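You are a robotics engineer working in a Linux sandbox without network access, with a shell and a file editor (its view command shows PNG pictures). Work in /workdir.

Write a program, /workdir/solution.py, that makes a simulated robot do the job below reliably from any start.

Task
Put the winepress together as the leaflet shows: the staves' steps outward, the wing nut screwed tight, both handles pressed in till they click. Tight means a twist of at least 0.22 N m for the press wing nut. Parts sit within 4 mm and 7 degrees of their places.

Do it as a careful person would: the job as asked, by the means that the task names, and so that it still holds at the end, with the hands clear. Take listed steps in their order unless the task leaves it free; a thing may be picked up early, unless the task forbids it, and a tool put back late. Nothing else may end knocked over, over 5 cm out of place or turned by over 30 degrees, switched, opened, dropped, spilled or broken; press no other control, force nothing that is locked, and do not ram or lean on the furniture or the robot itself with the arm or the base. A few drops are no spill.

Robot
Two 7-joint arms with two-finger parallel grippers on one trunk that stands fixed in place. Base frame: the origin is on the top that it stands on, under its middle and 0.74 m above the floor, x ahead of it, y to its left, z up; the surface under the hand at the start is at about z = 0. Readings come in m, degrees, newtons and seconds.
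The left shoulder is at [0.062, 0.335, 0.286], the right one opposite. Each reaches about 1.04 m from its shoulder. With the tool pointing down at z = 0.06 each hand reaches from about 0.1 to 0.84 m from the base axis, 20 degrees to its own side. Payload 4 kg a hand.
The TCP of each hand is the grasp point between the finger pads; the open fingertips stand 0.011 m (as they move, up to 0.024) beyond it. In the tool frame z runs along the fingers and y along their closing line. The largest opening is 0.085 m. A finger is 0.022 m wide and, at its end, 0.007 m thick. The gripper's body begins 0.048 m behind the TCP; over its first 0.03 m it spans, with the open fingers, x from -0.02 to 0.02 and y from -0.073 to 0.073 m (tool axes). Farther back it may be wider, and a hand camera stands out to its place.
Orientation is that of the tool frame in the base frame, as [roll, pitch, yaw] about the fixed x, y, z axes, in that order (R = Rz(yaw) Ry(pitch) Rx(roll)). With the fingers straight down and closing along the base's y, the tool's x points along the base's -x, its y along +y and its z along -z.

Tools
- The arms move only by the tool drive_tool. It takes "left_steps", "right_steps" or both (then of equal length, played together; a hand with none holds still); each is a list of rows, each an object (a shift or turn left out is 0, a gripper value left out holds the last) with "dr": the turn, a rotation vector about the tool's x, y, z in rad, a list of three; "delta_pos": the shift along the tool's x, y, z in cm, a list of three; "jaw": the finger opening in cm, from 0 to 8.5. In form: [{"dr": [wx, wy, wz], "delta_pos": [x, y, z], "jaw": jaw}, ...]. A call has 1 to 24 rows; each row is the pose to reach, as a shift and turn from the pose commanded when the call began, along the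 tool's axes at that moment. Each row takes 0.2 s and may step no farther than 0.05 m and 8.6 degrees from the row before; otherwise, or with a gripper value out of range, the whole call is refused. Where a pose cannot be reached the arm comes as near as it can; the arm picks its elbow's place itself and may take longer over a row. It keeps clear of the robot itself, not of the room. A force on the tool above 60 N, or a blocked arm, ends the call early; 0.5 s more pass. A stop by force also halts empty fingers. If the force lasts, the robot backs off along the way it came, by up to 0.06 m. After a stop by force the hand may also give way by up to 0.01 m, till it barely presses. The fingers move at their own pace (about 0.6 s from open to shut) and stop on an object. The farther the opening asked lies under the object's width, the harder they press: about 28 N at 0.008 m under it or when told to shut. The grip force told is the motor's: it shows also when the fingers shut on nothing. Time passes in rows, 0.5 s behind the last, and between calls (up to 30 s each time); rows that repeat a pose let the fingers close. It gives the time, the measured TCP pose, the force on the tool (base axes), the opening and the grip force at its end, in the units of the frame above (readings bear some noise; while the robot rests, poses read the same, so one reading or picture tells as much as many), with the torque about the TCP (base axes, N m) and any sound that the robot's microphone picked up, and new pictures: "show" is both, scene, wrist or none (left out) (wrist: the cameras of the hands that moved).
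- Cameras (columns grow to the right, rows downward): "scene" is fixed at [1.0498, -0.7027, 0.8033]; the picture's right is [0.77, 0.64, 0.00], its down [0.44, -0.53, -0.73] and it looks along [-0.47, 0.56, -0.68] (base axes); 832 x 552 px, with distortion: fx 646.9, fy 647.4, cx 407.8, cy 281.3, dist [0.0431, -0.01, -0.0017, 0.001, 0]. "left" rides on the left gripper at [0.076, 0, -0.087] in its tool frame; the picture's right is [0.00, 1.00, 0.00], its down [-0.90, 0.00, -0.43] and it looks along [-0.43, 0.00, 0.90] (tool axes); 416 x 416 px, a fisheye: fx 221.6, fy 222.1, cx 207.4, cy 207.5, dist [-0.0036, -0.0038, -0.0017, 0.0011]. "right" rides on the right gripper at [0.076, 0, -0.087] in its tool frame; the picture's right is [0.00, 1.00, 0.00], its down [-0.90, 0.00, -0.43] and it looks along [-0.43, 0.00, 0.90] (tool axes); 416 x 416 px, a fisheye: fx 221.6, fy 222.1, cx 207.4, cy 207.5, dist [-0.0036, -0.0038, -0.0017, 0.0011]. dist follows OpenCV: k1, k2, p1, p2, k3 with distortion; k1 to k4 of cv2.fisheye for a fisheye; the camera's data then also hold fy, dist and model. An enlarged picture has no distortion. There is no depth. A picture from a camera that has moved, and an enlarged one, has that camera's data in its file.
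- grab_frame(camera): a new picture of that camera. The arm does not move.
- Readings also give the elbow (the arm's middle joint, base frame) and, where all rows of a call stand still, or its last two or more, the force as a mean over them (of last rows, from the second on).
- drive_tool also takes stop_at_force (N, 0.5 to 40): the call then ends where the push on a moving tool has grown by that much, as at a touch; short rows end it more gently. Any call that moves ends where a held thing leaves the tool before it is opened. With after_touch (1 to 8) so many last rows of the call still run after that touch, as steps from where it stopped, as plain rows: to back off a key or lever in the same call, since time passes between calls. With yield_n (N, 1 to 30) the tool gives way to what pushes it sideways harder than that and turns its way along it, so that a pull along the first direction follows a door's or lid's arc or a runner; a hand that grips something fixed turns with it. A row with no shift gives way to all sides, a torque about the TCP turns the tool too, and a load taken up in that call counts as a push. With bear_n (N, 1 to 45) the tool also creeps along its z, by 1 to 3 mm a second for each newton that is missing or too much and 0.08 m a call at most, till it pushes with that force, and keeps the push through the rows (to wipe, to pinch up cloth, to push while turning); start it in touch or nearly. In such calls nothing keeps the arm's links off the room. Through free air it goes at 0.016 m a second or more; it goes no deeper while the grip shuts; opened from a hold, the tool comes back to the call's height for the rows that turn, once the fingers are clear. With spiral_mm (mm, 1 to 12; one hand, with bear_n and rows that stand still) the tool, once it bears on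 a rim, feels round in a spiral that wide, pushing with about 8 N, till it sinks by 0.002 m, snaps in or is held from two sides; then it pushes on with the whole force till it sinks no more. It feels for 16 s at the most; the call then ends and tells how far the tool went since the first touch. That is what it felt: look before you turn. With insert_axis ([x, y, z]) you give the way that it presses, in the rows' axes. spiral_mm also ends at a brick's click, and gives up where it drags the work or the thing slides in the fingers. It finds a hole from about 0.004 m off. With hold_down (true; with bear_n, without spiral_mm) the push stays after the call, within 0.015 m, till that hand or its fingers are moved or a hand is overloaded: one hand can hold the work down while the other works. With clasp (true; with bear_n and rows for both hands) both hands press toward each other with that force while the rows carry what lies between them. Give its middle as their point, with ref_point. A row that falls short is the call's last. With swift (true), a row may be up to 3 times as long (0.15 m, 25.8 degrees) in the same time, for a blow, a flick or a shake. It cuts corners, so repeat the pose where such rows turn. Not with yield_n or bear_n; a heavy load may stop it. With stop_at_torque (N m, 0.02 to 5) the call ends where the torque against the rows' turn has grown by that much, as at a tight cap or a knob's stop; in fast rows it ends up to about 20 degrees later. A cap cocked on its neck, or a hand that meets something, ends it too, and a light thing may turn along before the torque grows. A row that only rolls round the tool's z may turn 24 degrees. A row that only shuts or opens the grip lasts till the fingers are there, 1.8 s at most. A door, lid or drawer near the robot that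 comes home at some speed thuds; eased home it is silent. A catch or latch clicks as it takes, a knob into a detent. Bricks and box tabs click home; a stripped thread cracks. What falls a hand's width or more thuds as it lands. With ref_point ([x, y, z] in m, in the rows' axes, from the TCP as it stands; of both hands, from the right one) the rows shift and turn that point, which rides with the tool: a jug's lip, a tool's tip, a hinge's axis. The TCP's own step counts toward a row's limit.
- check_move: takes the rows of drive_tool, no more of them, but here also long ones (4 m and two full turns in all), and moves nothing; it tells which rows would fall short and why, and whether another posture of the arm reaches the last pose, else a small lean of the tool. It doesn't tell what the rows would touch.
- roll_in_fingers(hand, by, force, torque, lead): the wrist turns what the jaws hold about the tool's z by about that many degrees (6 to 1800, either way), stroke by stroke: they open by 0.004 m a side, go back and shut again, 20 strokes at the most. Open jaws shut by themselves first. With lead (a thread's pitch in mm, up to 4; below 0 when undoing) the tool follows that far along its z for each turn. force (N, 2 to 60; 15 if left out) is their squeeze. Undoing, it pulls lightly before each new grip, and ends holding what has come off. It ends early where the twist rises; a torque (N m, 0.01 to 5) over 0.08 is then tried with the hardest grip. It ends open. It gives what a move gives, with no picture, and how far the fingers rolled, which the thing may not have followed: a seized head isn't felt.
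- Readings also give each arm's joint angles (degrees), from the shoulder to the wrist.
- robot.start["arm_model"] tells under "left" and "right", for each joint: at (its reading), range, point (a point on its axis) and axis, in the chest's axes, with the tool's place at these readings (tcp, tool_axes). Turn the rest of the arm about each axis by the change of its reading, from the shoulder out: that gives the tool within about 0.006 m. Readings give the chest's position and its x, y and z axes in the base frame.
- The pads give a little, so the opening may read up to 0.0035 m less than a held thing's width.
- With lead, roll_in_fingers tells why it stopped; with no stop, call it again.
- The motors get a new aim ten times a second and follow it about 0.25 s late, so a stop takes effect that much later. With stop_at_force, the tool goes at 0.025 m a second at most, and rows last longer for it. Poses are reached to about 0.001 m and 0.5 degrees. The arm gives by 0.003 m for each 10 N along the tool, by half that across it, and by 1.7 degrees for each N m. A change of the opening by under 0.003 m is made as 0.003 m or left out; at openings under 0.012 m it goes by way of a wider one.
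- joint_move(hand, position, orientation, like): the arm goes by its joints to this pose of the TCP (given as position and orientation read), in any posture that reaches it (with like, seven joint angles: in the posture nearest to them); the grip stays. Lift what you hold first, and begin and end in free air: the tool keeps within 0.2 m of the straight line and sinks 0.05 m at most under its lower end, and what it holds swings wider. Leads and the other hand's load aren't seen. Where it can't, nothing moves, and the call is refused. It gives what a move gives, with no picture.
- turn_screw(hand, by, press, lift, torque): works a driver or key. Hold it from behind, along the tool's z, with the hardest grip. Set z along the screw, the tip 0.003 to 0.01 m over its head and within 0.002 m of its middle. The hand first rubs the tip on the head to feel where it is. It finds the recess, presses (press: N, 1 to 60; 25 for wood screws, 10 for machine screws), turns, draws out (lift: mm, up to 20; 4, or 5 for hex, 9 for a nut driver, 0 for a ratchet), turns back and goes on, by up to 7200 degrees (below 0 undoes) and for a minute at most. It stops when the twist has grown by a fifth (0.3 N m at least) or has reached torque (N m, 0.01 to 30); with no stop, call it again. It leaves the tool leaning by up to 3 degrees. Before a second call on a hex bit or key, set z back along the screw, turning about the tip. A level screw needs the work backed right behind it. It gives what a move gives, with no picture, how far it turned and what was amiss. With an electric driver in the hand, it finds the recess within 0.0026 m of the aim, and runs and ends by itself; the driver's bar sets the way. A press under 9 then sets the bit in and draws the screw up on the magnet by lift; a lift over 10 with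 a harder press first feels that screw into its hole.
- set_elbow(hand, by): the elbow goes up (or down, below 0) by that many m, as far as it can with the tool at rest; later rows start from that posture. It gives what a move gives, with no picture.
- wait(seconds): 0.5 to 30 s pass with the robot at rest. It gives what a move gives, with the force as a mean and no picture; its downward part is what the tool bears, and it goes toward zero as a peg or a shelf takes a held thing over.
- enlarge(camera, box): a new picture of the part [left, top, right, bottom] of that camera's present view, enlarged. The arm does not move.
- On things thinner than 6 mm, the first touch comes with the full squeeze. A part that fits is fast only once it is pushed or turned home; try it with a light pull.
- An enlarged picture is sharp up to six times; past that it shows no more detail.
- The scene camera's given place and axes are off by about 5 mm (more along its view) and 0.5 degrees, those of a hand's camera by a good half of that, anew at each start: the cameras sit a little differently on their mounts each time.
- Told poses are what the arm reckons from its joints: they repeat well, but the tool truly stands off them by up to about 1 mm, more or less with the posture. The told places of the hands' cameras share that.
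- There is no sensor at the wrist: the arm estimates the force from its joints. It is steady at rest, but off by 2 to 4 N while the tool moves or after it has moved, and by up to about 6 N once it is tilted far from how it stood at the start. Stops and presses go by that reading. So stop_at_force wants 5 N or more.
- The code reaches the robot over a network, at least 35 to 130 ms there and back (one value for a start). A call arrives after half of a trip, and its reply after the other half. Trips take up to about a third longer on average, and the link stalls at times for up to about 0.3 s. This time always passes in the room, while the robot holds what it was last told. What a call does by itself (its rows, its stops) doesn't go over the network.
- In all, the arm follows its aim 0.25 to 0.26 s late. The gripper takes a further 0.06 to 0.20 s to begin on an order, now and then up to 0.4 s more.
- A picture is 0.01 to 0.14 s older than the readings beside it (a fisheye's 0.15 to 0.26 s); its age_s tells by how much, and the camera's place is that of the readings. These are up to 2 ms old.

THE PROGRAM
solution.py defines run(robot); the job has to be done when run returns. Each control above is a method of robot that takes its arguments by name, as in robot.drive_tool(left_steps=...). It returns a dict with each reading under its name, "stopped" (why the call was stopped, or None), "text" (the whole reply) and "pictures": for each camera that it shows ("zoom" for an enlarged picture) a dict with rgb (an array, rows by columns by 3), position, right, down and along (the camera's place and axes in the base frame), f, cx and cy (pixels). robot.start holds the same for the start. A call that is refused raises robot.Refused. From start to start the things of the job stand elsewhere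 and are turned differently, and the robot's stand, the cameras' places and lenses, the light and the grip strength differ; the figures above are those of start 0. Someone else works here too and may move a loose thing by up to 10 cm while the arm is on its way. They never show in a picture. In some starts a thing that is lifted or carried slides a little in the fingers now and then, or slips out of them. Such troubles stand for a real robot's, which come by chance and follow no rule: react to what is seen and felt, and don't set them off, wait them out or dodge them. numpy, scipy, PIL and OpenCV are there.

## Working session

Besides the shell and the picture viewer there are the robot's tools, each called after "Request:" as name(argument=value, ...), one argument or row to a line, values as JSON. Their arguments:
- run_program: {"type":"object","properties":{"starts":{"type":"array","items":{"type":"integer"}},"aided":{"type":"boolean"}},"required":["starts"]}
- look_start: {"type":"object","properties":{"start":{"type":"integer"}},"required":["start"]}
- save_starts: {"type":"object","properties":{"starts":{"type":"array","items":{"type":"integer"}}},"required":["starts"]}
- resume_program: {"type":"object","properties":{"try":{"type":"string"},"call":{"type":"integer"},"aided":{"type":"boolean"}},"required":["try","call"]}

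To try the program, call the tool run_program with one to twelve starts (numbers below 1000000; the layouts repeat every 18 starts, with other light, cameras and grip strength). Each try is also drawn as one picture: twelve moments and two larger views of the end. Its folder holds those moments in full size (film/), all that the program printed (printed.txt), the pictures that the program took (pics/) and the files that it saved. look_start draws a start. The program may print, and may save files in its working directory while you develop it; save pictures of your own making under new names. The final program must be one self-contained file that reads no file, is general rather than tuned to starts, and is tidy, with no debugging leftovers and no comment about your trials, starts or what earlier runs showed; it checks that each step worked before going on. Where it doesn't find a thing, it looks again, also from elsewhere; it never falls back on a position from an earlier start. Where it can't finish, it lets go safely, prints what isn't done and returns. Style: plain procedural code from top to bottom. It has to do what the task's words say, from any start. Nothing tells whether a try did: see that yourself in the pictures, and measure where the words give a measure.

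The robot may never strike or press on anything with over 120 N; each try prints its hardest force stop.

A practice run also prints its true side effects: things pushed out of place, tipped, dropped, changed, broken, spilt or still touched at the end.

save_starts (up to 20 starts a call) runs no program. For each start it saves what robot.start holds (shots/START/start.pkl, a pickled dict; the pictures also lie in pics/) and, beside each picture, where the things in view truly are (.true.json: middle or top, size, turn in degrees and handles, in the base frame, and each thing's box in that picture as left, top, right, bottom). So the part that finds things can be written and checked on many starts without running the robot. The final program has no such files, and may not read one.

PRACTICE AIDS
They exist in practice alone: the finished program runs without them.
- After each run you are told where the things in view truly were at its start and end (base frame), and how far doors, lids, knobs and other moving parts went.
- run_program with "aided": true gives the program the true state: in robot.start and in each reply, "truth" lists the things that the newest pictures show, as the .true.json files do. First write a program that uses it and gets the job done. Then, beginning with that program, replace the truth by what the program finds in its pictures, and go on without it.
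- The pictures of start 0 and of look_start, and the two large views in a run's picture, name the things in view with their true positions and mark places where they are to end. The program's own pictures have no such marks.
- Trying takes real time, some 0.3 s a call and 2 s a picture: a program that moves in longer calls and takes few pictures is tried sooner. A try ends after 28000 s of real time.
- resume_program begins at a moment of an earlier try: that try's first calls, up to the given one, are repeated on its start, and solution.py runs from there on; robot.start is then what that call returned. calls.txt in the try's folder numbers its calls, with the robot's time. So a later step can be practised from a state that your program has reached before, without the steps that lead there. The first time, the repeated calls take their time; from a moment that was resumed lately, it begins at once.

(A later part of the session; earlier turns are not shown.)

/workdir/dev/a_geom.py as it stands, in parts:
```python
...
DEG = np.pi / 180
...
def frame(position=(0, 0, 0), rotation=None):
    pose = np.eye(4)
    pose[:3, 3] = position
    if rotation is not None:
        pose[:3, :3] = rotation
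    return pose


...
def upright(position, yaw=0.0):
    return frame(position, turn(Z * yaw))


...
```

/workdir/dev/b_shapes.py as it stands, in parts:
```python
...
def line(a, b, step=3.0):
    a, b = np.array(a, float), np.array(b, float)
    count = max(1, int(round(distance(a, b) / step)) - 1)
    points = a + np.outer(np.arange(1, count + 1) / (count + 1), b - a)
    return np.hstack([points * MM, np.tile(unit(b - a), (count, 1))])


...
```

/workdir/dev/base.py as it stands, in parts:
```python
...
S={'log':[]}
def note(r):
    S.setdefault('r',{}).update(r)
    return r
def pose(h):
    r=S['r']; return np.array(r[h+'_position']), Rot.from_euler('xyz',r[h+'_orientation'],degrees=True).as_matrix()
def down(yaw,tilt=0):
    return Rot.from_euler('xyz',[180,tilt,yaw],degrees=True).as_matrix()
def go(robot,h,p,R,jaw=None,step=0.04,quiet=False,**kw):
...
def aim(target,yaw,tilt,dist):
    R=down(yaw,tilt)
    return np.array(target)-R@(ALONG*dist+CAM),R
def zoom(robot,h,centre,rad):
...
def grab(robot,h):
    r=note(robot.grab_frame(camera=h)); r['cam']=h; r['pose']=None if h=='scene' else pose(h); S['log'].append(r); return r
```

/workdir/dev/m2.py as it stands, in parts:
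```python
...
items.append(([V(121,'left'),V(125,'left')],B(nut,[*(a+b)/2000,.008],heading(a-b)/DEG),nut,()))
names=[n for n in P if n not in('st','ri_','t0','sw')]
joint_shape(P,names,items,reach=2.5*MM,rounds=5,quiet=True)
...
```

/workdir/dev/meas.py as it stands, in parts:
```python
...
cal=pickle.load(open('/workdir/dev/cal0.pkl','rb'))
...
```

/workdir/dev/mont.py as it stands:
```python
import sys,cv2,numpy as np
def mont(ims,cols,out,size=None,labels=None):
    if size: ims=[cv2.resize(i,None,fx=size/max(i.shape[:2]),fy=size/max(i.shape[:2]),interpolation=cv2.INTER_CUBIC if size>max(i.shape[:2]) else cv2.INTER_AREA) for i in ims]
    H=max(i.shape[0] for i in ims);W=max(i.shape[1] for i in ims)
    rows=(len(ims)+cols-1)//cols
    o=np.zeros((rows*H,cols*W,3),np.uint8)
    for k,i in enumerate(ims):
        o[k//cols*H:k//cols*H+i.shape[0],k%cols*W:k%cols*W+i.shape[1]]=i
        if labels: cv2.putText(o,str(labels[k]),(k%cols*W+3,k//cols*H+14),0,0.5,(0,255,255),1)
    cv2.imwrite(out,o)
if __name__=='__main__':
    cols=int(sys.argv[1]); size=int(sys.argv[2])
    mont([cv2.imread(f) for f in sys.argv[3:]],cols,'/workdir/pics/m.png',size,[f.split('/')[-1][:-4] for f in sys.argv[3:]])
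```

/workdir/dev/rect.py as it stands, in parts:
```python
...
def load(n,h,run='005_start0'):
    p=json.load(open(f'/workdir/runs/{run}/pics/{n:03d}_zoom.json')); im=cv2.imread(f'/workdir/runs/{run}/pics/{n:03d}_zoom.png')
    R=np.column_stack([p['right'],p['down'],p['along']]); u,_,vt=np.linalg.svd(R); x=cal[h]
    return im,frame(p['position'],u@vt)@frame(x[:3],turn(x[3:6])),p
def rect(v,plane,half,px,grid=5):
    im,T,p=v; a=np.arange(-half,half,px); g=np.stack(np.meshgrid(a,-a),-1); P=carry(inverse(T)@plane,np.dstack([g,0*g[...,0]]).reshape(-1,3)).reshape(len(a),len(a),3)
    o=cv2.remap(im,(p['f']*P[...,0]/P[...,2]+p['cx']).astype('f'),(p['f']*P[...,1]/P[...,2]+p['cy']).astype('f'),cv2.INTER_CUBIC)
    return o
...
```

View /workdir/pics/m.png

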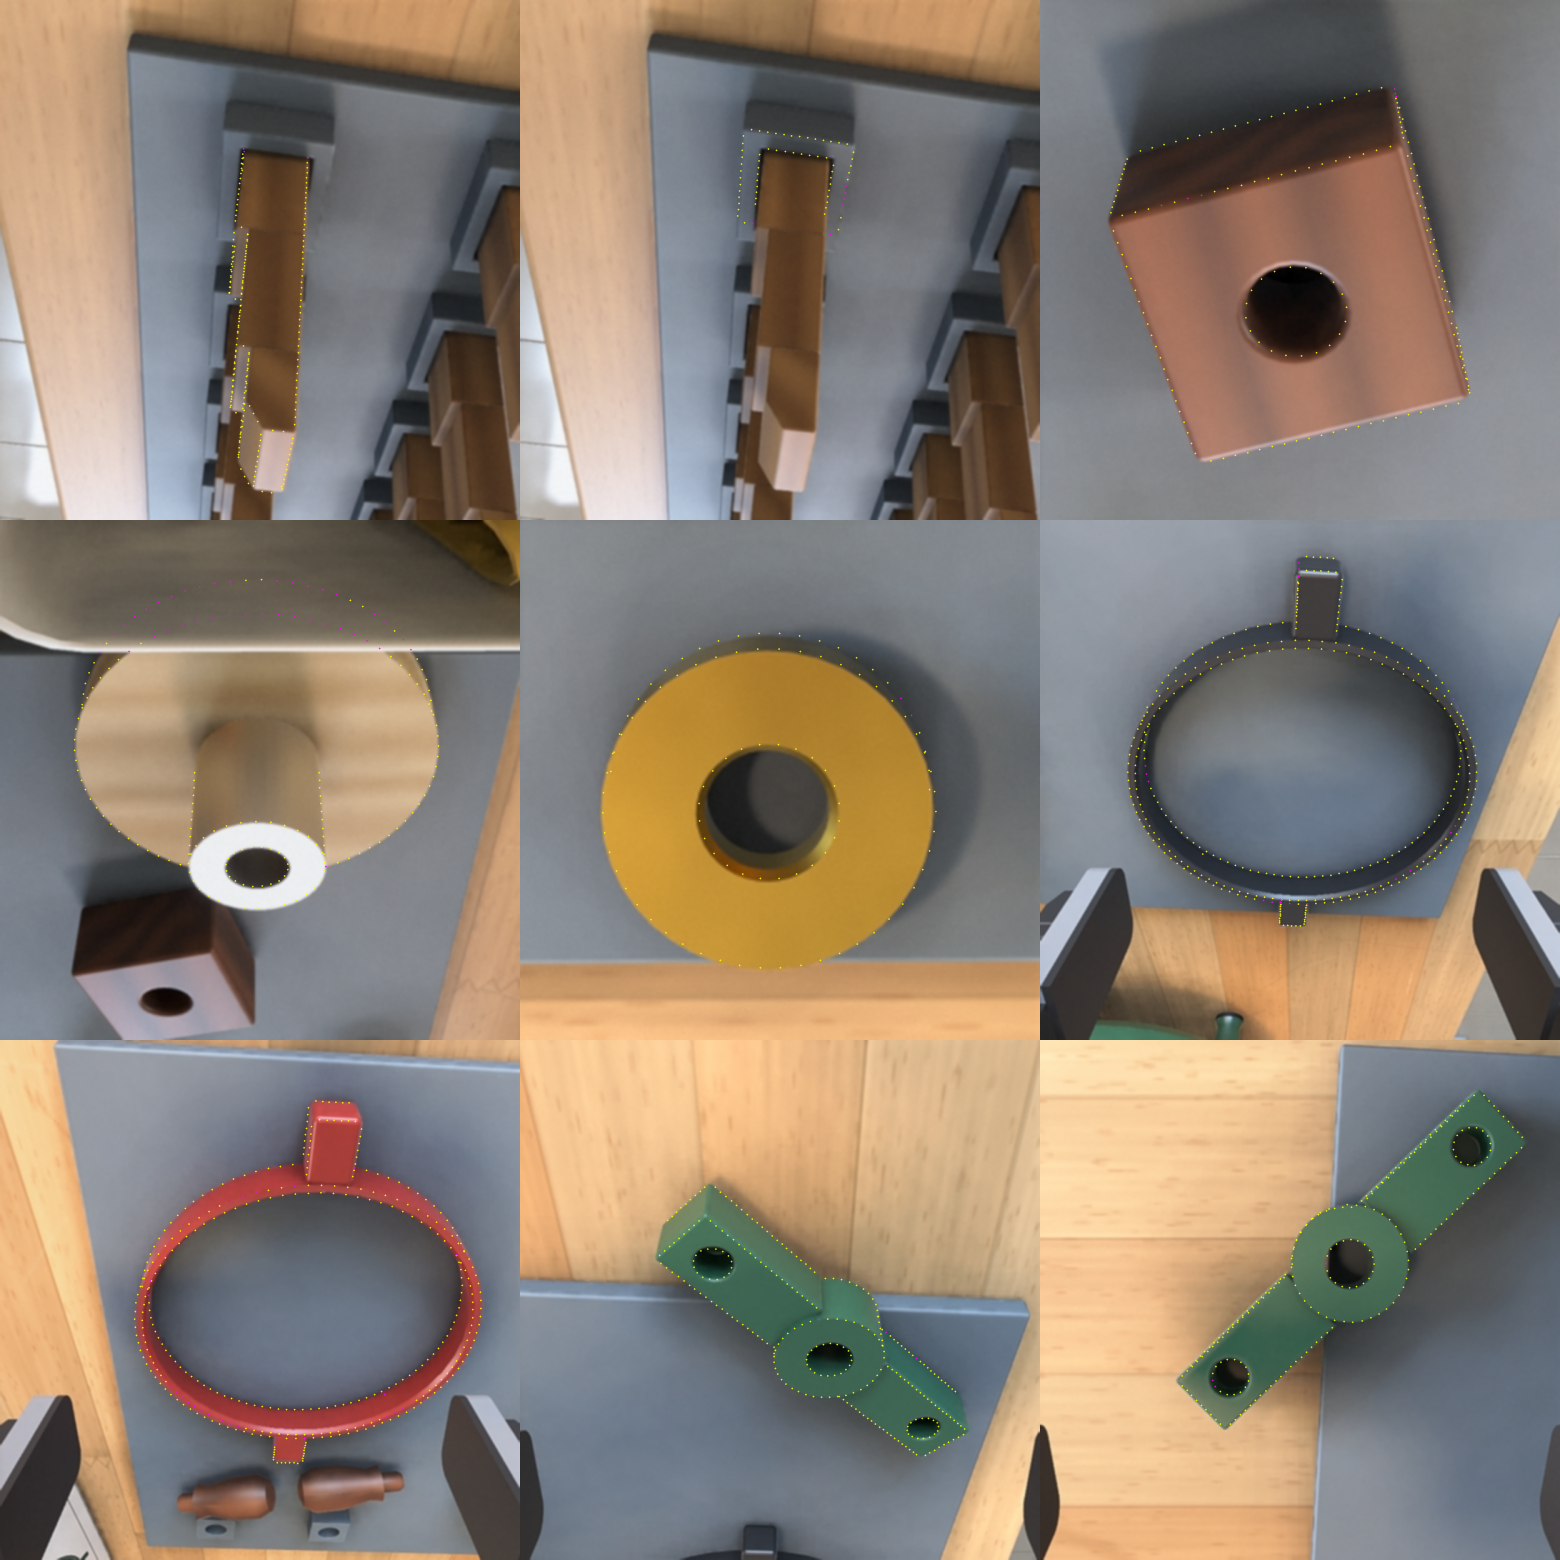

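```bash
cd /workdir; sed -i "s/names=\[n for n in P if n not in('st','ri_','t0','sw')\]/P.update(ro=89.75,pr=43.95,cr=18.97,wo=66.35,st=177);names=[n for n in P if n not in('ri_','t0','sw','ro','pr','cr','wo','hz')]/" dev/m2.py; python3 dev/m2.py
python3 - <<'EOF'
exec(open('/workdir/dev/meas.py').read())
import rect
c,P=pickle.load(open('/workdir/dev/cal1.pkl','rb')); rect.cal.update(c)
ims=[]
for n,a in ((13,96.5),(18,24.5),(18,-11.5)):
    v=rect.load(n,'right'); pl=upright([.5325,-.0801,P['top']/1000],(-119.5+36*round((a+119.5)/36))*DEG)@frame([.056,0,0])
    o=rect.rect(v,pl,.02,.00008)
    for k in range(0,500,25): cv2.line(o,(k,0),(k,6),(255,255,255)); cv2.line(o,(0,k),(6,k),(255,255,255))
    ims.append(np.clip(o.astype('f')*1.6,0,255).astype('u1'))
for n,p in ((130,[.45,.17,.018]),(130,[.49,.18,.018]),(130,[.44,.135,.018])):
    o=rect.rect(rect.load(n,'left'),upright(p),.04,.00016); ims.append(o)
mont(ims,3,'/workdir/pics/m.png')
EOF
```

```text
[491.  373.9] [482.6 208.2]
[647.  404.2] [710.6 338.4] 91.51284062906147 115.00069565006989
{'top': 54.39, 'a': 46.84, 'b': 64.11, 'w': 12.11, 'ob': 67.59, 'ow': 15.35, 'rim': 48.45, 'ri': 86.05, 'sr': 6.55, 'st': 176.63, 'sr2': 5.1, 'sr3': 6.58, 't1': 13.7, 't2': 10.75, 't3': 6.72, 'h1': 39.67, 'h2': 77.91, 'h3': 92.44, 'hx': 9.89, 'hy': 10.02, 'hX': 14.52, 'hY': 14.93, 'bs': 21.73, 'bh': 7.45, 'pt': 12.62, 'phr': 14.95, 'ph': 6.84, 'ch': 8.04, 'wi': 63.87, 'we': 86.67, 'ww': 6.18, 'wt': 12.61, 'Ri': 60.84, 'Ro': 63.57, 'Re': 83.28, 'Rw': 6.91, 'Rt': 13.94, 'nr': 16.04, 'nw': 9.64, 'nl': 57.59, 'nz0': -0.51, 'nz1': 15.8, 'nz': 17.98, 'nh': 5.1, 'nx': 46.02, 'nb': 6.57} med 0.191
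   [532.49 -80.05  -0.  ] -119.5 0.0 [   0.94 6530.  ]
   [ 685.52 -465.56    8.01] -0.5 0.0 [  0.98 445.  ]
   [ 685.06 -468.12    8.  ] -0.6 0.0 [  0.9 146. ]
   [ 487.17 -381.57    8.  ] 105.3 0.0 [  0.97 179.  ]
   [ 459.64 -469.97    8.07] -0.3 0.0 [  0.87 333.  ]
   [ 417.02 -288.37    8.03] -0.0 0.0 [  0.99 198.  ]
   [651.05 173.2    7.97] 86.6 0.0 [  0.93 731.  ]
   [486.92 292.15   8.  ] 86.9 0.0 [  0.95 722.  ]
   [678.73 372.12   7.99] 133.9 0.0 [  0.98 512.  ]
left [-0.06 -1.54 -3.07] [ 0.06 -0.03  0.01]
right [ 1.5  -1.5  -0.93] [-0.1   0.01  0.18]
```

View /workdir/pics/m.png

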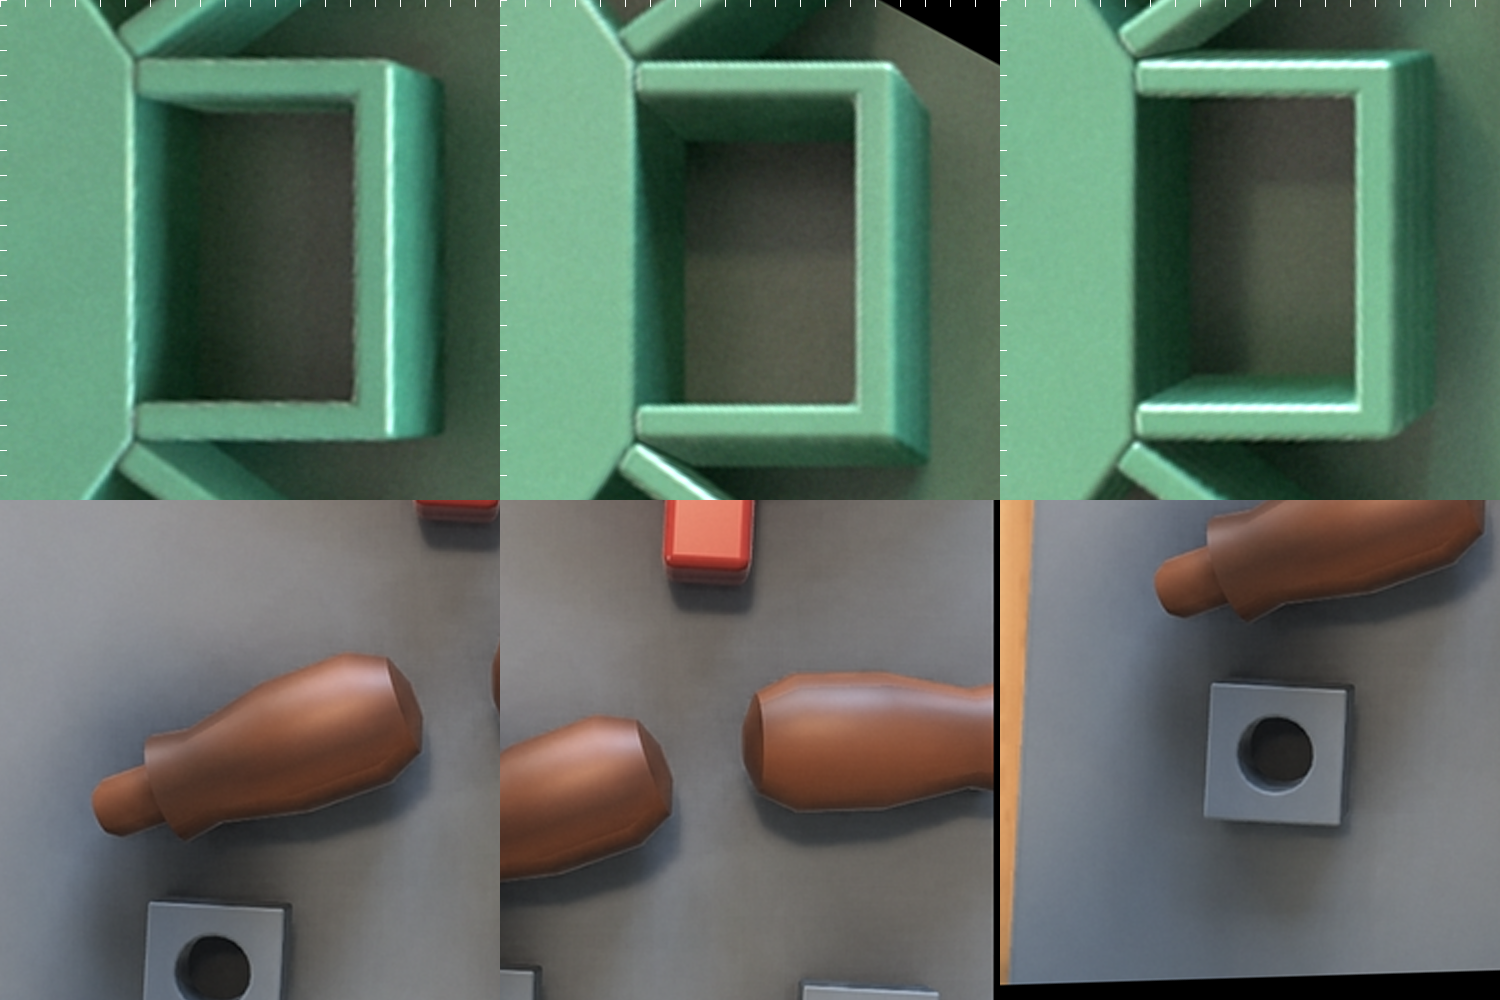

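```bash
cd /workdir
cat dev/base.py > solution.py; cat >> solution.py <<'EOF'
def run(robot):
    note(robot.start)
    note(robot.joint_move(hand='left',position=[0.5,0.33,0.36],orientation=[180,0,0],like=[0,18,0,80,0,81,0]))
    note(robot.joint_move(hand='right',position=[0.5,-0.33,0.36],orientation=[180,0,0],like=[0,18,0,80,0,81,0]))
    go(robot,'right',[0.682,-0.243,0.16],down(90),jaw=0.03)
    def rel(d,w=(0,0,0),n=1,**kw):
        r=note(robot.drive_tool(right_steps=[{'delta_pos':[x/10 for x in d],'dr':list(np.radians(w))}]*n,**kw)); print(d,w,r['clock'],r['right_position'],r['right_orientation'],r['right_force'],r['right_opening'])
    for k in range(2): r=note(robot.wait(seconds=1)); print('wait',r['right_position'],r['right_orientation'])
    for d in [(0,0,0),(.3,0,0),(.3,0,0),(.3,0,0),(-.3,0,0),(-.3,0,0),(-.3,0,0),(0,.5,0),(0,.5,0),(0,-.5,0),(0,-.5,0),(0,0,.5),(0,0,-.5),(5,0,0),(-5,0,0),(0,5,0),(0,-5,0),(0,0,20),(0,0,-20)]: rel(d)
    for w in [(.2,0,0),(.2,0,0),(-.2,0,0),(-.2,0,0),(0,0,.3),(0,0,-.3)]: rel((0,0,0),w)
    zoom(robot,'right',[0.685,-0.243,0.07],.06)
    go(robot,'right',[0.682,-0.243,0.111],down(90))
    zoom(robot,'right',[0.685,-0.243,0.08],.05)
    r=note(robot.drive_tool(right_steps=[{'jaw':0}])); print(r['text'])
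    zoom(robot,'right',[0.685,-0.243,0.08],.05)
    go(robot,'right',[0.682,-0.243,0.26],down(90))
    grab(robot,'right')
    zoom(robot,'right',[0.685,-0.243,0.2],.05)
    zoom(robot,'right',[0.685,-0.243,0.165],.02)
    go(robot,'right',[0.58,-0.12,0.24],down(90))
    p,R=aim([0.58,-0.12,0.2],90,40,0.28); go(robot,'left',[p[0],0.25,0.3],R); go(robot,'left',p,R)
    grab(robot,'left'); zoom(robot,'left',[0.58,-0.12,0.2],.07); zoom(robot,'left',[0.58,-0.12,0.3],.11)
    zoom(robot,'scene',[0.58,-0.12,0.2],.07); zoom(robot,'scene',[0.58,-0.12,0.3],.13)
    pickle.dump(S['log'],open('log.pkl','wb'))
EOF
```

```text
(no output)
```

Request:
run_program(
  starts=[0],
  aided=true,
)

```text
start 0: the program ran to its end; ended at 52 s after 47 calls; force stops 0; side effects: fp stave4 is still touched; picture: runs/006_start0/film.png
truly, at the start (base frame, m): winepress stand middle [0.525, -0.076, 0.088], turned -119.0 degrees; oak stave middle [0.685, -0.467, 0.058], turned 0.0 degrees; oak stave middle [0.685, -0.411, 0.058], turned 0.0 degrees; oak stave middle [0.685, -0.355, 0.058], turned 0.0 degrees; oak stave middle [0.685, -0.299, 0.058], turned 0.0 degrees; oak stave middle [0.685, -0.243, 0.058], turned 0.0 degrees; oak stave middle [0.615, -0.467, 0.058], turned 0.0 degrees; oak stave middle [0.615, -0.411, 0.058], turned 0.0 degrees; oak stave middle [0.615, -0.355, 0.058], turned 0.0 degrees; oak stave middle [0.615, -0.299, 0.058], turned 0.0 degrees; oak stave middle [0.615, -0.243, 0.058], turned 0.0 degrees; press plate middle [0.459, -0.47, 0.031], turned -175.0 degrees; press block middle [0.487, -0.382, 0.021], turned 106.0 degrees; press block middle [0.515, -0.257, 0.021], turned 90.0 degrees; thrust collar middle [0.417, -0.289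, 0.013], turned 126.0 degrees; wide hoop middle [0.651, 0.173, 0.015], turned 87.0 degrees
truly, at the end (base frame, m): winepress stand middle [0.525, -0.076, 0.088], turned -119.0 degrees; oak stave middle [0.685, -0.467, 0.058], turned 0.0 degrees; oak stave middle [0.685, -0.411, 0.058], turned 0.0 degrees; oak stave middle [0.685, -0.355, 0.058], turned 0.0 degrees; oak stave middle [0.685, -0.299, 0.058], turned 0.0 degrees; oak stave middle [0.583, -0.121, 0.186], turned 0.0 degrees; oak stave middle [0.615, -0.467, 0.058], turned 0.0 degrees; oak stave middle [0.615, -0.411, 0.058], turned 0.0 degrees; oak stave middle [0.615, -0.355, 0.058], turned 0.0 degrees; oak stave middle [0.615, -0.299, 0.058], turned 0.0 degrees; oak stave middle [0.615, -0.243, 0.058], turned 0.0 degrees; press plate middle [0.459, -0.47, 0.031], turned -175.0 degrees; press block middle [0.487, -0.382, 0.021], turned 106.0 degrees; press block middle [0.515, -0.257, 0.021], turned 90.0 degrees; thrust collar middle [0.417, -0.289, 0.013], turned 126.0 degrees; wide hoop middle [0.651, 0.173, 0.015], turned 87.0 degrees
-1.0] 0.0304
(0, -5, 0) (0, 0, 0) 34.1 [0.6814, -0.2434, 0.1593] [-180.0, 0.1, 89.8] [-0.7, 0.7, -0.8] 0.0304
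(0, 0, 20) (0, 0, 0) 34.9 [0.681, -0.243, 0.1401] [-180.0, 0.1, 89.8] [-1.3, 0.1, -0.5] 0.0304
(0, 0, -20) (0, 0, 0) 35.6 [0.6812, -0.2433, 0.1598] [-180.0, 0.0, 89.8] [0.2, 0.8, -0.6] 0.0304
(0, 0, 0) (0.2, 0, 0) 36.4 [0.6811, -0.2434, 0.1596] [180.0, 0.1, 89.9] [0.2, 0.7, -0.5] 0.0304
(0, 0, 0) (0.2, 0, 0) 37.1 [0.6811, -0.2433, 0.1594] [-179.2, 0.0, 89.9] [-0.5, 0.4, 0.2] 0.0304
(0, 0, 0) (-0.2, 0, 0) 37.9 [0.6812, -0.2434, 0.1595] [-179.2, 0.0, 89.9] [-0.6, 0.4, 0.2] 0.0304
(0, 0, 0) (-0.2, 0, 0) 38.6 [0.6813, -0.2436, 0.1595] [-180.0, 0.1, 89.8] [-0.4, 0.5, -0.4] 0.0304
(0, 0, 0) (0, 0, 0.3) 39.4 [0.6811, -0.2434, 0.1595] [-180.0, 0.1, 89.9] [-0.3, 0.5, -0.4] 0.0304
(0, 0, 0) (0, 0, -0.3) 40.1 [0.6811, -0.2434, 0.1594] [180.0, 0.1, 89.8] [-0.3, 0.5, -0.4] 0.0304
right t 41.3 at [ 0.6818 -0.2425  0.111 ] err mm [-0.2  0.5  0. ] deg [-0.1  0.1 -0.2] None F [-0.2, 1.0, 0.0] q [1.2, 54.4, -16.0, 58.3, 14.0, 69.0, 74.0]
clock: 42.5
left_position: [0.4998, 0.3298, 0.3602]
left_orientation: [-179.9, 0.0, -0.2]
left_force: [-1.3, 0.9, 0.3]
left_mean force: [-1.31, 0.96, 0.34]
left_torque: [-0.2, -0.06, -0.04]
left_opening: 0.085
left_grasp_force: 0.0
left_joint angles: [1.0, 17.4, 1.5, 75.8, -0.3, 86.8, 0.6]
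left_elbow: [0.186, 0.3329, 0.6869]
right_position: [0.6817, -0.2426, 0.1121]
right_orientation: [-180.0, 0.0, 90.3]
right_force: [0.0, 0.8, 2.3]
right_mean force: [-0.14, 0.73, 1.57]
right_torque: [-0.06, -0.22, 0.04]
right_opening: 0.0109
right_grasp_force: 27.4
right_joint angles: [1.2, 54.3, -16.1, 58.4, 14.0, 69.0, 74.5]
right_elbow: [0.4008, -0.3289, 0.5328]
right joints allow a turn about the tool's z of: [280.0, -120.0]
chest position: [0.0001, 0.0, 0.2858]
chest axes: [[1.0, 0.0, 0.0001], [0.0, 1.0, 0.0], [-0.0001, 0.0, 1.0]]
right t 44.1 at [ 0.6824 -0.243   0.2596] err mm [ 0.4  0.  -0.4] deg [-0.1  0.2 -0.2] None F [-0.3, -0.2, -0.8] q [2.7, 49.7, -16.6, 40.0, 12.6, 91.8, 76.6]
right t 46.1 at [ 0.5802 -0.1197  0.2401] err mm [0.2 0.3 0.1] deg [ 0.4  0.1 -0.1] None F [-0.6, 1.6, -0.7] q [12.5, 38.7, -18.3, 65.4, 11.2, 77.5, 60.5]
left t 49.2 at [0.5803 0.2506 0.2998] err mm [ 0.3  0.6 -0.2] deg [-0.1   0.23  0.31] None F [0.0, 1.8, 0.6] q [-7.0, 34.0, 10.8, 74.6, -44.2, 87.2, -65.3]
left t 51.3 at [0.5799 0.0201 0.2987] err mm [-0.1 -0.5  0.2] deg [-0.1  -0.23 -0.11] None F [0.1, 0.8, 0.6] q [15.5, 33.6, 6.4, 75.3, -46.4, 70.0, -84.1]
```

```bash
cd /workdir; d=$(ls -d runs/*|tail -1); cat $d/printed.txt | cut -c1-170 | head -31; cd $d/pics; python3 /workdir/dev/mont.py 4 416 $(ls *.png | grep -v ^000)
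```

```text
right t 18.3 at [ 0.6814 -0.2432  0.1589] err mm [-0.6 -0.2 -1.1] deg [-0.1  0.1 -0. ] None F [-0.2, 1.1, -0.3] q [1.3, 51.8, -16.4, 54.5, 13.4, 75.3, 74.8]
wait [0.6812, -0.2432, 0.1593] [-180.0, 0.1, 89.9]
wait [0.6812, -0.2432, 0.1593] [-180.0, 0.1, 89.9]
(0, 0, 0) (0, 0, 0) 22.1 [0.6811, -0.2432, 0.1593] [-180.0, 0.1, 89.9] [0.1, 1.4, 0.2] 0.0304
(0.3, 0, 0) (0, 0, 0) 22.9 [0.6811, -0.2432, 0.1593] [-180.0, 0.1, 89.9] [0.1, 1.4, 0.2] 0.0304
(0.3, 0, 0) (0, 0, 0) 23.6 [0.6815, -0.2417, 0.1596] [-180.0, 0.1, 89.9] [-0.3, -0.2, 0.1] 0.0304
(0.3, 0, 0) (0, 0, 0) 24.4 [0.6815, -0.2419, 0.1593] [-180.0, 0.1, 89.9] [-0.3, -0.1, 0.2] 0.0304
(-0.3, 0, 0) (0, 0, 0) 25.1 [0.6815, -0.2419, 0.1595] [-180.0, 0.1, 89.9] [-0.3, -0.2, 0.2] 0.0304
(-0.3, 0, 0) (0, 0, 0) 25.9 [0.6815, -0.2419, 0.1595] [-180.0, 0.1, 89.9] [-0.3, -0.1, 0.2] 0.0304
(-0.3, 0, 0) (0, 0, 0) 26.6 [0.6813, -0.2434, 0.1596] [180.0, 0.1, 89.8] [0.5, 0.5, -0.6] 0.0304
(0, 0.5, 0) (0, 0, 0) 27.4 [0.6814, -0.2433, 0.1597] [-180.0, 0.1, 89.9] [0.5, 0.6, -0.6] 0.0304
(0, 0.5, 0) (0, 0, 0) 28.1 [0.6822, -0.2426, 0.1595] [-180.0, 0.1, 89.9] [0.2, 0.2, 0.2] 0.0304
(0, -0.5, 0) (0, 0, 0) 28.9 [0.6822, -0.2427, 0.1596] [-180.0, 0.1, 89.9] [0.2, 0.2, 0.2] 0.0304
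(0, -0.5, 0) (0, 0, 0) 29.6 [0.6815, -0.2436, 0.1595] [-180.0, 0.1, 89.8] [-0.1, 1.3, -1.0] 0.0304
(0, 0, 0.5) (0, 0, 0) 30.4 [0.6815, -0.2435, 0.1595] [-180.0, 0.1, 89.9] [-0.1, 1.3, -1.0] 0.0304
(0, 0, -0.5) (0, 0, 0) 31.1 [0.6815, -0.2435, 0.1594] [-180.0, 0.1, 89.9] [-0.1, 1.2, -1.1] 0.0304
(5, 0, 0) (0, 0, 0) 31.9 [0.681, -0.238, 0.1596] [-180.0, 0.1, 89.9] [0.0, 0.7, 0.0] 0.0304
(-5, 0, 0) (0, 0, 0) 32.6 [0.6816, -0.2431, 0.1602] [180.0, 0.1, 89.8] [1.3, 0.1, -0.3] 0.0304
(0, 5, 0) (0, 0, 0) 33.4 [0.6859, -0.2432, 0.1603] [-179.9, 0.1, 89.9] [0.2, 1.0, -1.0] 0.0304
(0, -5, 0) (0, 0, 0) 34.1 [0.6814, -0.2434, 0.1593] [-180.0, 0.1, 89.8] [-0.7, 0.7, -0.8] 0.0304
(0, 0, 20) (0, 0, 0) 34.9 [0.681, -0.243, 0.1401] [-180.0, 0.1, 89.8] [-1.3, 0.1, -0.5] 0.0304
(0, 0, -20) (0, 0, 0) 35.6 [0.6812, -0.2433, 0.1598] [-180.0, 0.0, 89.8] [0.2, 0.8, -0.6] 0.0304
(0, 0, 0) (0.2, 0, 0) 36.4 [0.6811, -0.2434, 0.1596] [180.0, 0.1, 89.9] [0.2, 0.7, -0.5] 0.0304
(0, 0, 0) (0.2, 0, 0) 37.1 [0.6811, -0.2433, 0.1594] [-179.2, 0.0, 89.9] [-0.5, 0.4, 0.2] 0.0304
(0, 0, 0) (-0.2, 0, 0) 37.9 [0.6812, -0.2434, 0.1595] [-179.2, 0.0, 89.9] [-0.6, 0.4, 0.2] 0.0304
(0, 0, 0) (-0.2, 0, 0) 38.6 [0.6813, -0.2436, 0.1595] [-180.0, 0.1, 89.8] [-0.4, 0.5, -0.4] 0.0304
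(0, 0, 0) (0, 0, 0.3) 39.4 [0.6811, -0.2434, 0.1595] [-180.0, 0.1, 89.9] [-0.3, 0.5, -0.4] 0.0304
(0, 0, 0) (0, 0, -0.3) 40.1 [0.6811, -0.2434, 0.1594] [180.0, 0.1, 89.8] [-0.3, 0.5, -0.4] 0.0304
right t 41.3 at [ 0.6818 -0.2425  0.111 ] err mm [-0.2  0.5  0. ] deg [-0.1  0.1 -0.2] None F [-0.2, 1.0, 0.0] q [1.2, 54.4, -16.0, 58.3, 14.0, 69.0, 74.0]
clock: 42.5
left_position: [0.4998, 0.3298, 0.3602]
```

View /workdir/pics/m.png

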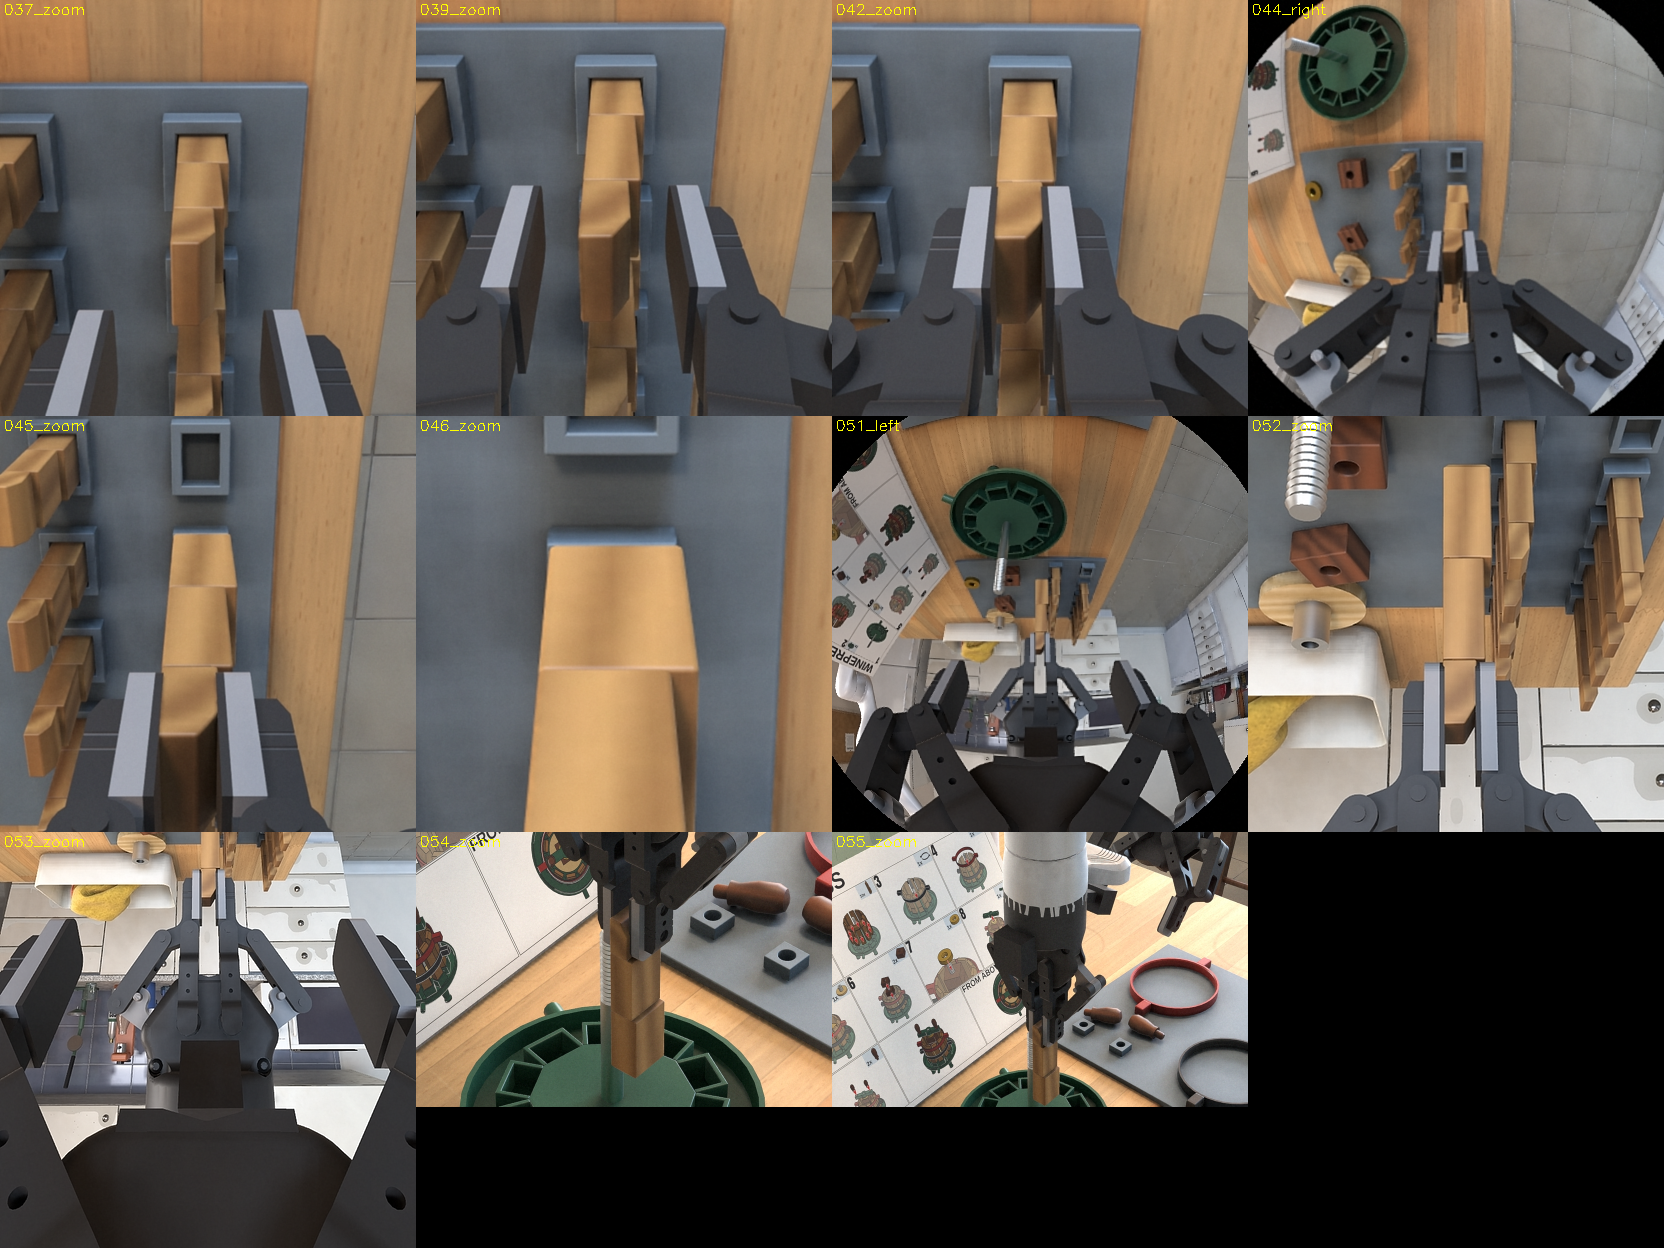

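```bash
cd /workdir; cat dev/base.py > solution.py; cat >> solution.py <<'EOF'
def run(robot):
    note(robot.start)
    note(robot.joint_move(hand='right',position=[0.5,-0.33,0.36],orientation=[180,0,0],like=[0,18,0,80,0,81,0]))
    go(robot,'right',[0.58,-0.12,0.24],down(0),jaw=0.03)
    rng=np.random.default_rng(0); out=[]
    def rel(tag,rows,w=(0,0,0)):
        r=note(robot.drive_tool(right_steps=[{'delta_pos':[float(x)/10 for x in d],'dr':list(np.radians(w))} for d in rows])); out.append((tag,np.array(rows[-1],float),np.array(w,float),r['right_position'],r['right_orientation'],r['right_joint angles'],r['right_force']))
    rel('s',[(0,0,0)]*3)
    for k in range(25): rel('ramp',[(.2,0,0)])
    for k in range(25): rel('ramp',[(-.2,0,0)])
    for k in range(30): rel('small',[rng.uniform(-2,2,3)])
    for k in range(20): rel('mid',[rng.uniform(-15,15,3)]*2)
    for k in range(20): d=rng.uniform(-2,2,3)*[1,1,0]; rel('hop',[d+[0,0,-5],d,d])
    for k in range(20): d=rng.uniform(-1,1,3)*[1,1,0]; rel('hop2',[d+[4,4,-4],d+[2,2,-2],d,d,d,d])
    for k in range(12): rel('rot',[(0,0,0)],(.15,0,0))
    pickle.dump(out,open('out.pkl','wb'))
EOF
cat > dev/an.py <<'EOF'
import pickle,numpy as np,glob
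np.set_printoptions(precision=2,suppress=True,linewidth=160)
o=pickle.load(open(sorted(glob.glob('/workdir/runs/*/out.pkl'))[-1],'rb'))
c=np.zeros(3); p0=np.array(o[0][3]); E={}
for t,d,w,p,e,q,f in o:
    c=c+d*[1,-1,-1]; m=(np.array(p)-p0)*1000; E.setdefault(t,[]).append(np.r_[m-c,(e[0]%360)-180,e[1],e[2]])
    if t=='ramp': print(round(c[0],1),m,end=' | ')
    if t=='rot': print(e,end=' ')
print()
for t in E: print(t,np.mean(E[t],0),np.std(E[t],0))
print(np.array(E['hop2'])[:,:3].T); print(np.array(E['mid'])[:,:3].T)
EOF
```

```text
(no output)
```

Request:
run_program(
  starts=[0],
  aided=true,
)

```text
start 0: the program ran to its end; ended at 157 s after 155 calls; force stops 0; side effects: none; picture: runs/007_start0/film.png
truly, at the start (base frame, m): winepress stand middle [0.525, -0.076, 0.088], turned -119.0 degrees; oak stave middle [0.685, -0.467, 0.058], turned 0.0 degrees; oak stave middle [0.685, -0.411, 0.058], turned 0.0 degrees; oak stave middle [0.685, -0.355, 0.058], turned 0.0 degrees; oak stave middle [0.685, -0.299, 0.058], turned 0.0 degrees; oak stave middle [0.685, -0.243, 0.058], turned 0.0 degrees; oak stave middle [0.615, -0.467, 0.058], turned 0.0 degrees; oak stave middle [0.615, -0.411, 0.058], turned 0.0 degrees; oak stave middle [0.615, -0.355, 0.058], turned 0.0 degrees; oak stave middle [0.615, -0.299, 0.058], turned 0.0 degrees; oak stave middle [0.615, -0.243, 0.058], turned 0.0 degrees; press plate middle [0.459, -0.47, 0.031], turned -175.0 degrees; press block middle [0.487, -0.382, 0.021], turned 106.0 degrees; press block middle [0.515, -0.257, 0.021], turned 90.0 degrees; thrust collar middle [0.417, -0.289, 0.013], turned 126.0 degrees; wide hoop middle [0.651, 0.173, 0.015], turned 87.0 degrees
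truly, at the end (base frame, m): winepress stand middle [0.525, -0.076, 0.088], turned -119.0 degrees; oak stave middle [0.685, -0.467, 0.058], turned 0.0 degrees; oak stave middle [0.685, -0.411, 0.058], turned 0.0 degrees; oak stave middle [0.685, -0.355, 0.058], turned 0.0 degrees; oak stave middle [0.685, -0.299, 0.058], turned 0.0 degrees; oak stave middle [0.685, -0.243, 0.058], turned 0.0 degrees; oak stave middle [0.615, -0.467, 0.058], turned 0.0 degrees; oak stave middle [0.615, -0.411, 0.058], turned 0.0 degrees; oak stave middle [0.615, -0.355, 0.058], turned 0.0 degrees; oak stave middle [0.615, -0.299, 0.058], turned 0.0 degrees; oak stave middle [0.615, -0.243, 0.058], turned 0.0 degrees; press plate middle [0.459, -0.47, 0.031], turned -175.0 degrees; press block middle [0.487, -0.382, 0.021], turned 106.0 degrees; press block middle [0.515, -0.257, 0.021], turned 90.0 degrees; thrust collar middle [0.417, -0.289, 0.013], turned 126.0 degrees; wide hoop middle [0.651, 0.173, 0.015], turned 87.0 degrees
right t 9.5 at [ 0.5795 -0.1194  0.2401] err mm [-0.5  0.6  0.1] deg [ 0.1 -0.  -0.2] None F [0.1, 0.1, 0.2] q [21.1, 37.3, -1.6, 65.9, 0.9, 76.9, -22.7]
```

```bash
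cd /workdir; python3 dev/an.py
```

```text
0.2 [ 0.   0.  -0.1] | 0.4 [ 0.5  0.5 -0.4] | 0.6 [0.5 0.3 0.1] | 0.8 [0.5 0.3 0. ] | 1.0 [0.5 0.3 0. ] | 1.2 [1.6 0.7 0.3] | 1.4 [1.6 0.7 0.5] | 1.6 [1.6 0.7 0.4] | 1.8 [ 2.2 -0.1  0.5] | 2.0 [2.1 0.  0.3] | 2.2 [3.1 0.5 0.1] | 2.4 [3.1 0.4 0. ] | 2.6 [3.1 0.4 0.1] | 2.8 [3.1 0.4 0.1] | 3.0 [3.1 0.4 0.1] | 3.2 [3.1 0.4 0.1] | 3.4 [3.9 0.3 0.1] | 3.6 [3.8 0.5 0.6] | 3.8 [3.8 0.5 0.5] | 4.0 [3.8 0.5 0.5] | 4.2 [ 4.6 -0.5  0.6] | 4.4 [ 4.6 -0.3  0.5] | 4.6 [5.2 0.4 0.3] | 4.8 [5.3 0.4 0.3] | 5.0 [5.3 0.4 0.4] | 4.8 [5.3 0.4 0.4] | 4.6 [5.3 0.4 0.4] | 4.4 [5.3 0.4 0.4] | 4.2 [5.3 0.4 0.4] | 4.0 [ 4.8 -0.4  0.3] | 3.8 [3.8 0.6 0. ] | 3.6 [3.8 0.5 0.3] | 3.4 [3.8 0.5 0.2] | 3.2 [3.8 0.5 0.2] | 3.0 [3.8 0.5 0.2] | 2.8 [ 3.1 -0.5  0.1] | 2.6 [ 3.1 -0.5  0.2] | 2.4 [ 3.1 -0.4  0.1] | 2.2 [2.2 0.8 0.3] | 2.0 [2.3 0.7 0.4] | 1.8 [2.3 0.7 0.3] | 1.6 [2.3 0.7 0.3] | 1.4 [ 1.6 -0.1  0.4] | 1.2 [1.7 0.  0.4] | 1.0 [ 1.7 -0.1  0.3] | 0.8 [0.9 0.9 0.1] | 0.6 [1.  0.8 0.3] | 0.4 [1.  0.8 0.2] | 0.2 [ 0.5 -0.1  0.1] | -0.0 [0.6 0.  0.2] | [-179.9, -0.2, 0.0] [-179.9, -0.2, 0.0] [-179.4, 0.2, 0.0] [-179.1, -0.2, 0.0] [-179.1, -0.2, 0.0] [-179.1, -0.2, 0.0] [-178.8, 0.1, 0.0] [-178.8, 0.1, 0.0] [-178.4, -0.3, 0.0] [-178.4, -0.3, 0.0] [-178.0, 0.0, 0.0] [-178.0, 0.0, 0.0] 
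s [ 0.   0.   0.   0.1  0.  -0.2] [0. 0. 0. 0. 0. 0.]
ramp [ 0.35  0.31  0.25  0.1   0.   -0.2 ] [0.34 0.37 0.19 0.   0.   0.  ]
small [ 0.26  0.22  0.28  0.1  -0.02 -0.2 ] [0.29 0.33 0.34 0.02 0.04 0.  ]
mid [ 0.3   0.12  0.21  0.15 -0.15  0.  ] [0.3  0.25 0.34 0.05 0.05 0.  ]
hop [ 0.1   0.13  0.12  0.1  -0.15  0.  ] [0.35 0.22 0.21 0.02 0.05 0.  ]
hop2 [ 0.48 -0.04  0.25  0.14 -0.2   0.  ] [0.2  0.28 0.27 0.05 0.   0.  ]
rot [-0.02 -0.42  0.1   1.09 -0.1   0.  ] [0.05 0.1  0.21 0.61 0.16 0.  ]
[[ 0.5   0.34  0.7   0.16  0.52  0.65  0.6   0.38  0.4   0.38  0.71  0.65  0.64  0.27  0.68  0.54  0.52  0.68  0.35 -0.07]
 [-0.11  0.07  0.21  0.35 -0.21 -0.22  0.02  0.13  0.09 -0.13  0.09 -0.18  0.15  0.51  0.37 -0.37 -0.39 -0.6  -0.27 -0.35]
 [ 0.06  0.46 -0.24  0.16  0.46  0.66  0.26  0.16 -0.34  0.26  0.06  0.46  0.56  0.66  0.26  0.26 -0.14  0.56  0.26  0.16]]
[[ 0.21  0.1   0.34  0.07  0.01  0.35  0.53  0.28  0.84  0.36  0.63  0.66 -0.18  0.77 -0.32  0.09  0.62  0.4   0.3   0.02]
 [ 0.44 -0.13  0.15  0.15 -0.34  0.54  0.3  -0.12  0.16  0.    0.41  0.28  0.45 -0.27 -0.05  0.39  0.07  0.02  0.22 -0.22]
 [ 0.01  0.23  1.02  0.3   0.18  0.11  0.24  0.62  0.39  0.19  0.18  0.43 -0.04  0.59 -0.26  0.53 -0.69  0.08  0.07  0.06]]
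```

```bash
cd /workdir
cat dev/base.py > solution.py; cat >> solution.py <<'EOF'
def run(robot):
    note(robot.start)
    note(robot.joint_move(hand='left',position=[0.5,0.33,0.36],orientation=[180,0,0],like=[0,18,0,80,0,81,0]))
    note(robot.joint_move(hand='right',position=[0.5,-0.33,0.36],orientation=[180,0,0],like=[0,18,0,80,0,81,0]))
    r=robot.check_move(right_steps=[{'delta_pos':[10,0,0]},{'delta_pos':[50,0,0]}]); print({k:v for k,v in r.items() if k!='truth'})
    r=robot.check_move(right_steps=[{'delta_pos':[10,0,0]}]); print({k:v for k,v in r.items() if k!='truth'})
    go(robot,'right',[0.55,-0.2,0.30],down(0),jaw=0.085)
    p,R=aim([0.55,-0.2,0.37],90,55,0.36); go(robot,'left',[p[0],0.3,0.4],R); go(robot,'left',p,R)
    def z(c,rad):
        r=zoom(robot,'left',c,rad); r['other']=pose('right'); r['open']=S['r']['right_opening']
    z([0.55,-0.2,0.38],.14); z([0.55,-0.2,0.32],.07)
    go(robot,'right',[0.55,-0.2,0.30],down(-90))
    z([0.55,-0.2,0.38],.14)
    for j in (.085,.05,.03,0):
        note(robot.drive_tool(right_steps=[{'jaw':j*100}])); z([0.55,-0.2,0.33],.08)
    go(robot,'right',[0.5,-0.33,0.36],down(0),jaw=0.085)
    go(robot,'left',[0.5,0.1,0.36],down(0,10)); grab(robot,'left')
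    go(robot,'right',[0.55,-0.25,0.3],down(-30,10)); grab(robot,'right')
    zoom(robot,'right',[0.45,-0.65,0.05],.2)
    go(robot,'left',[0.5,0.06,0.22],down(0,20)); zoom(robot,'left',[0.33,0.075,0.04],.05)
    pickle.dump(S['log'],open('log.pkl','wb'))
EOF
```

```text
(no output)
```

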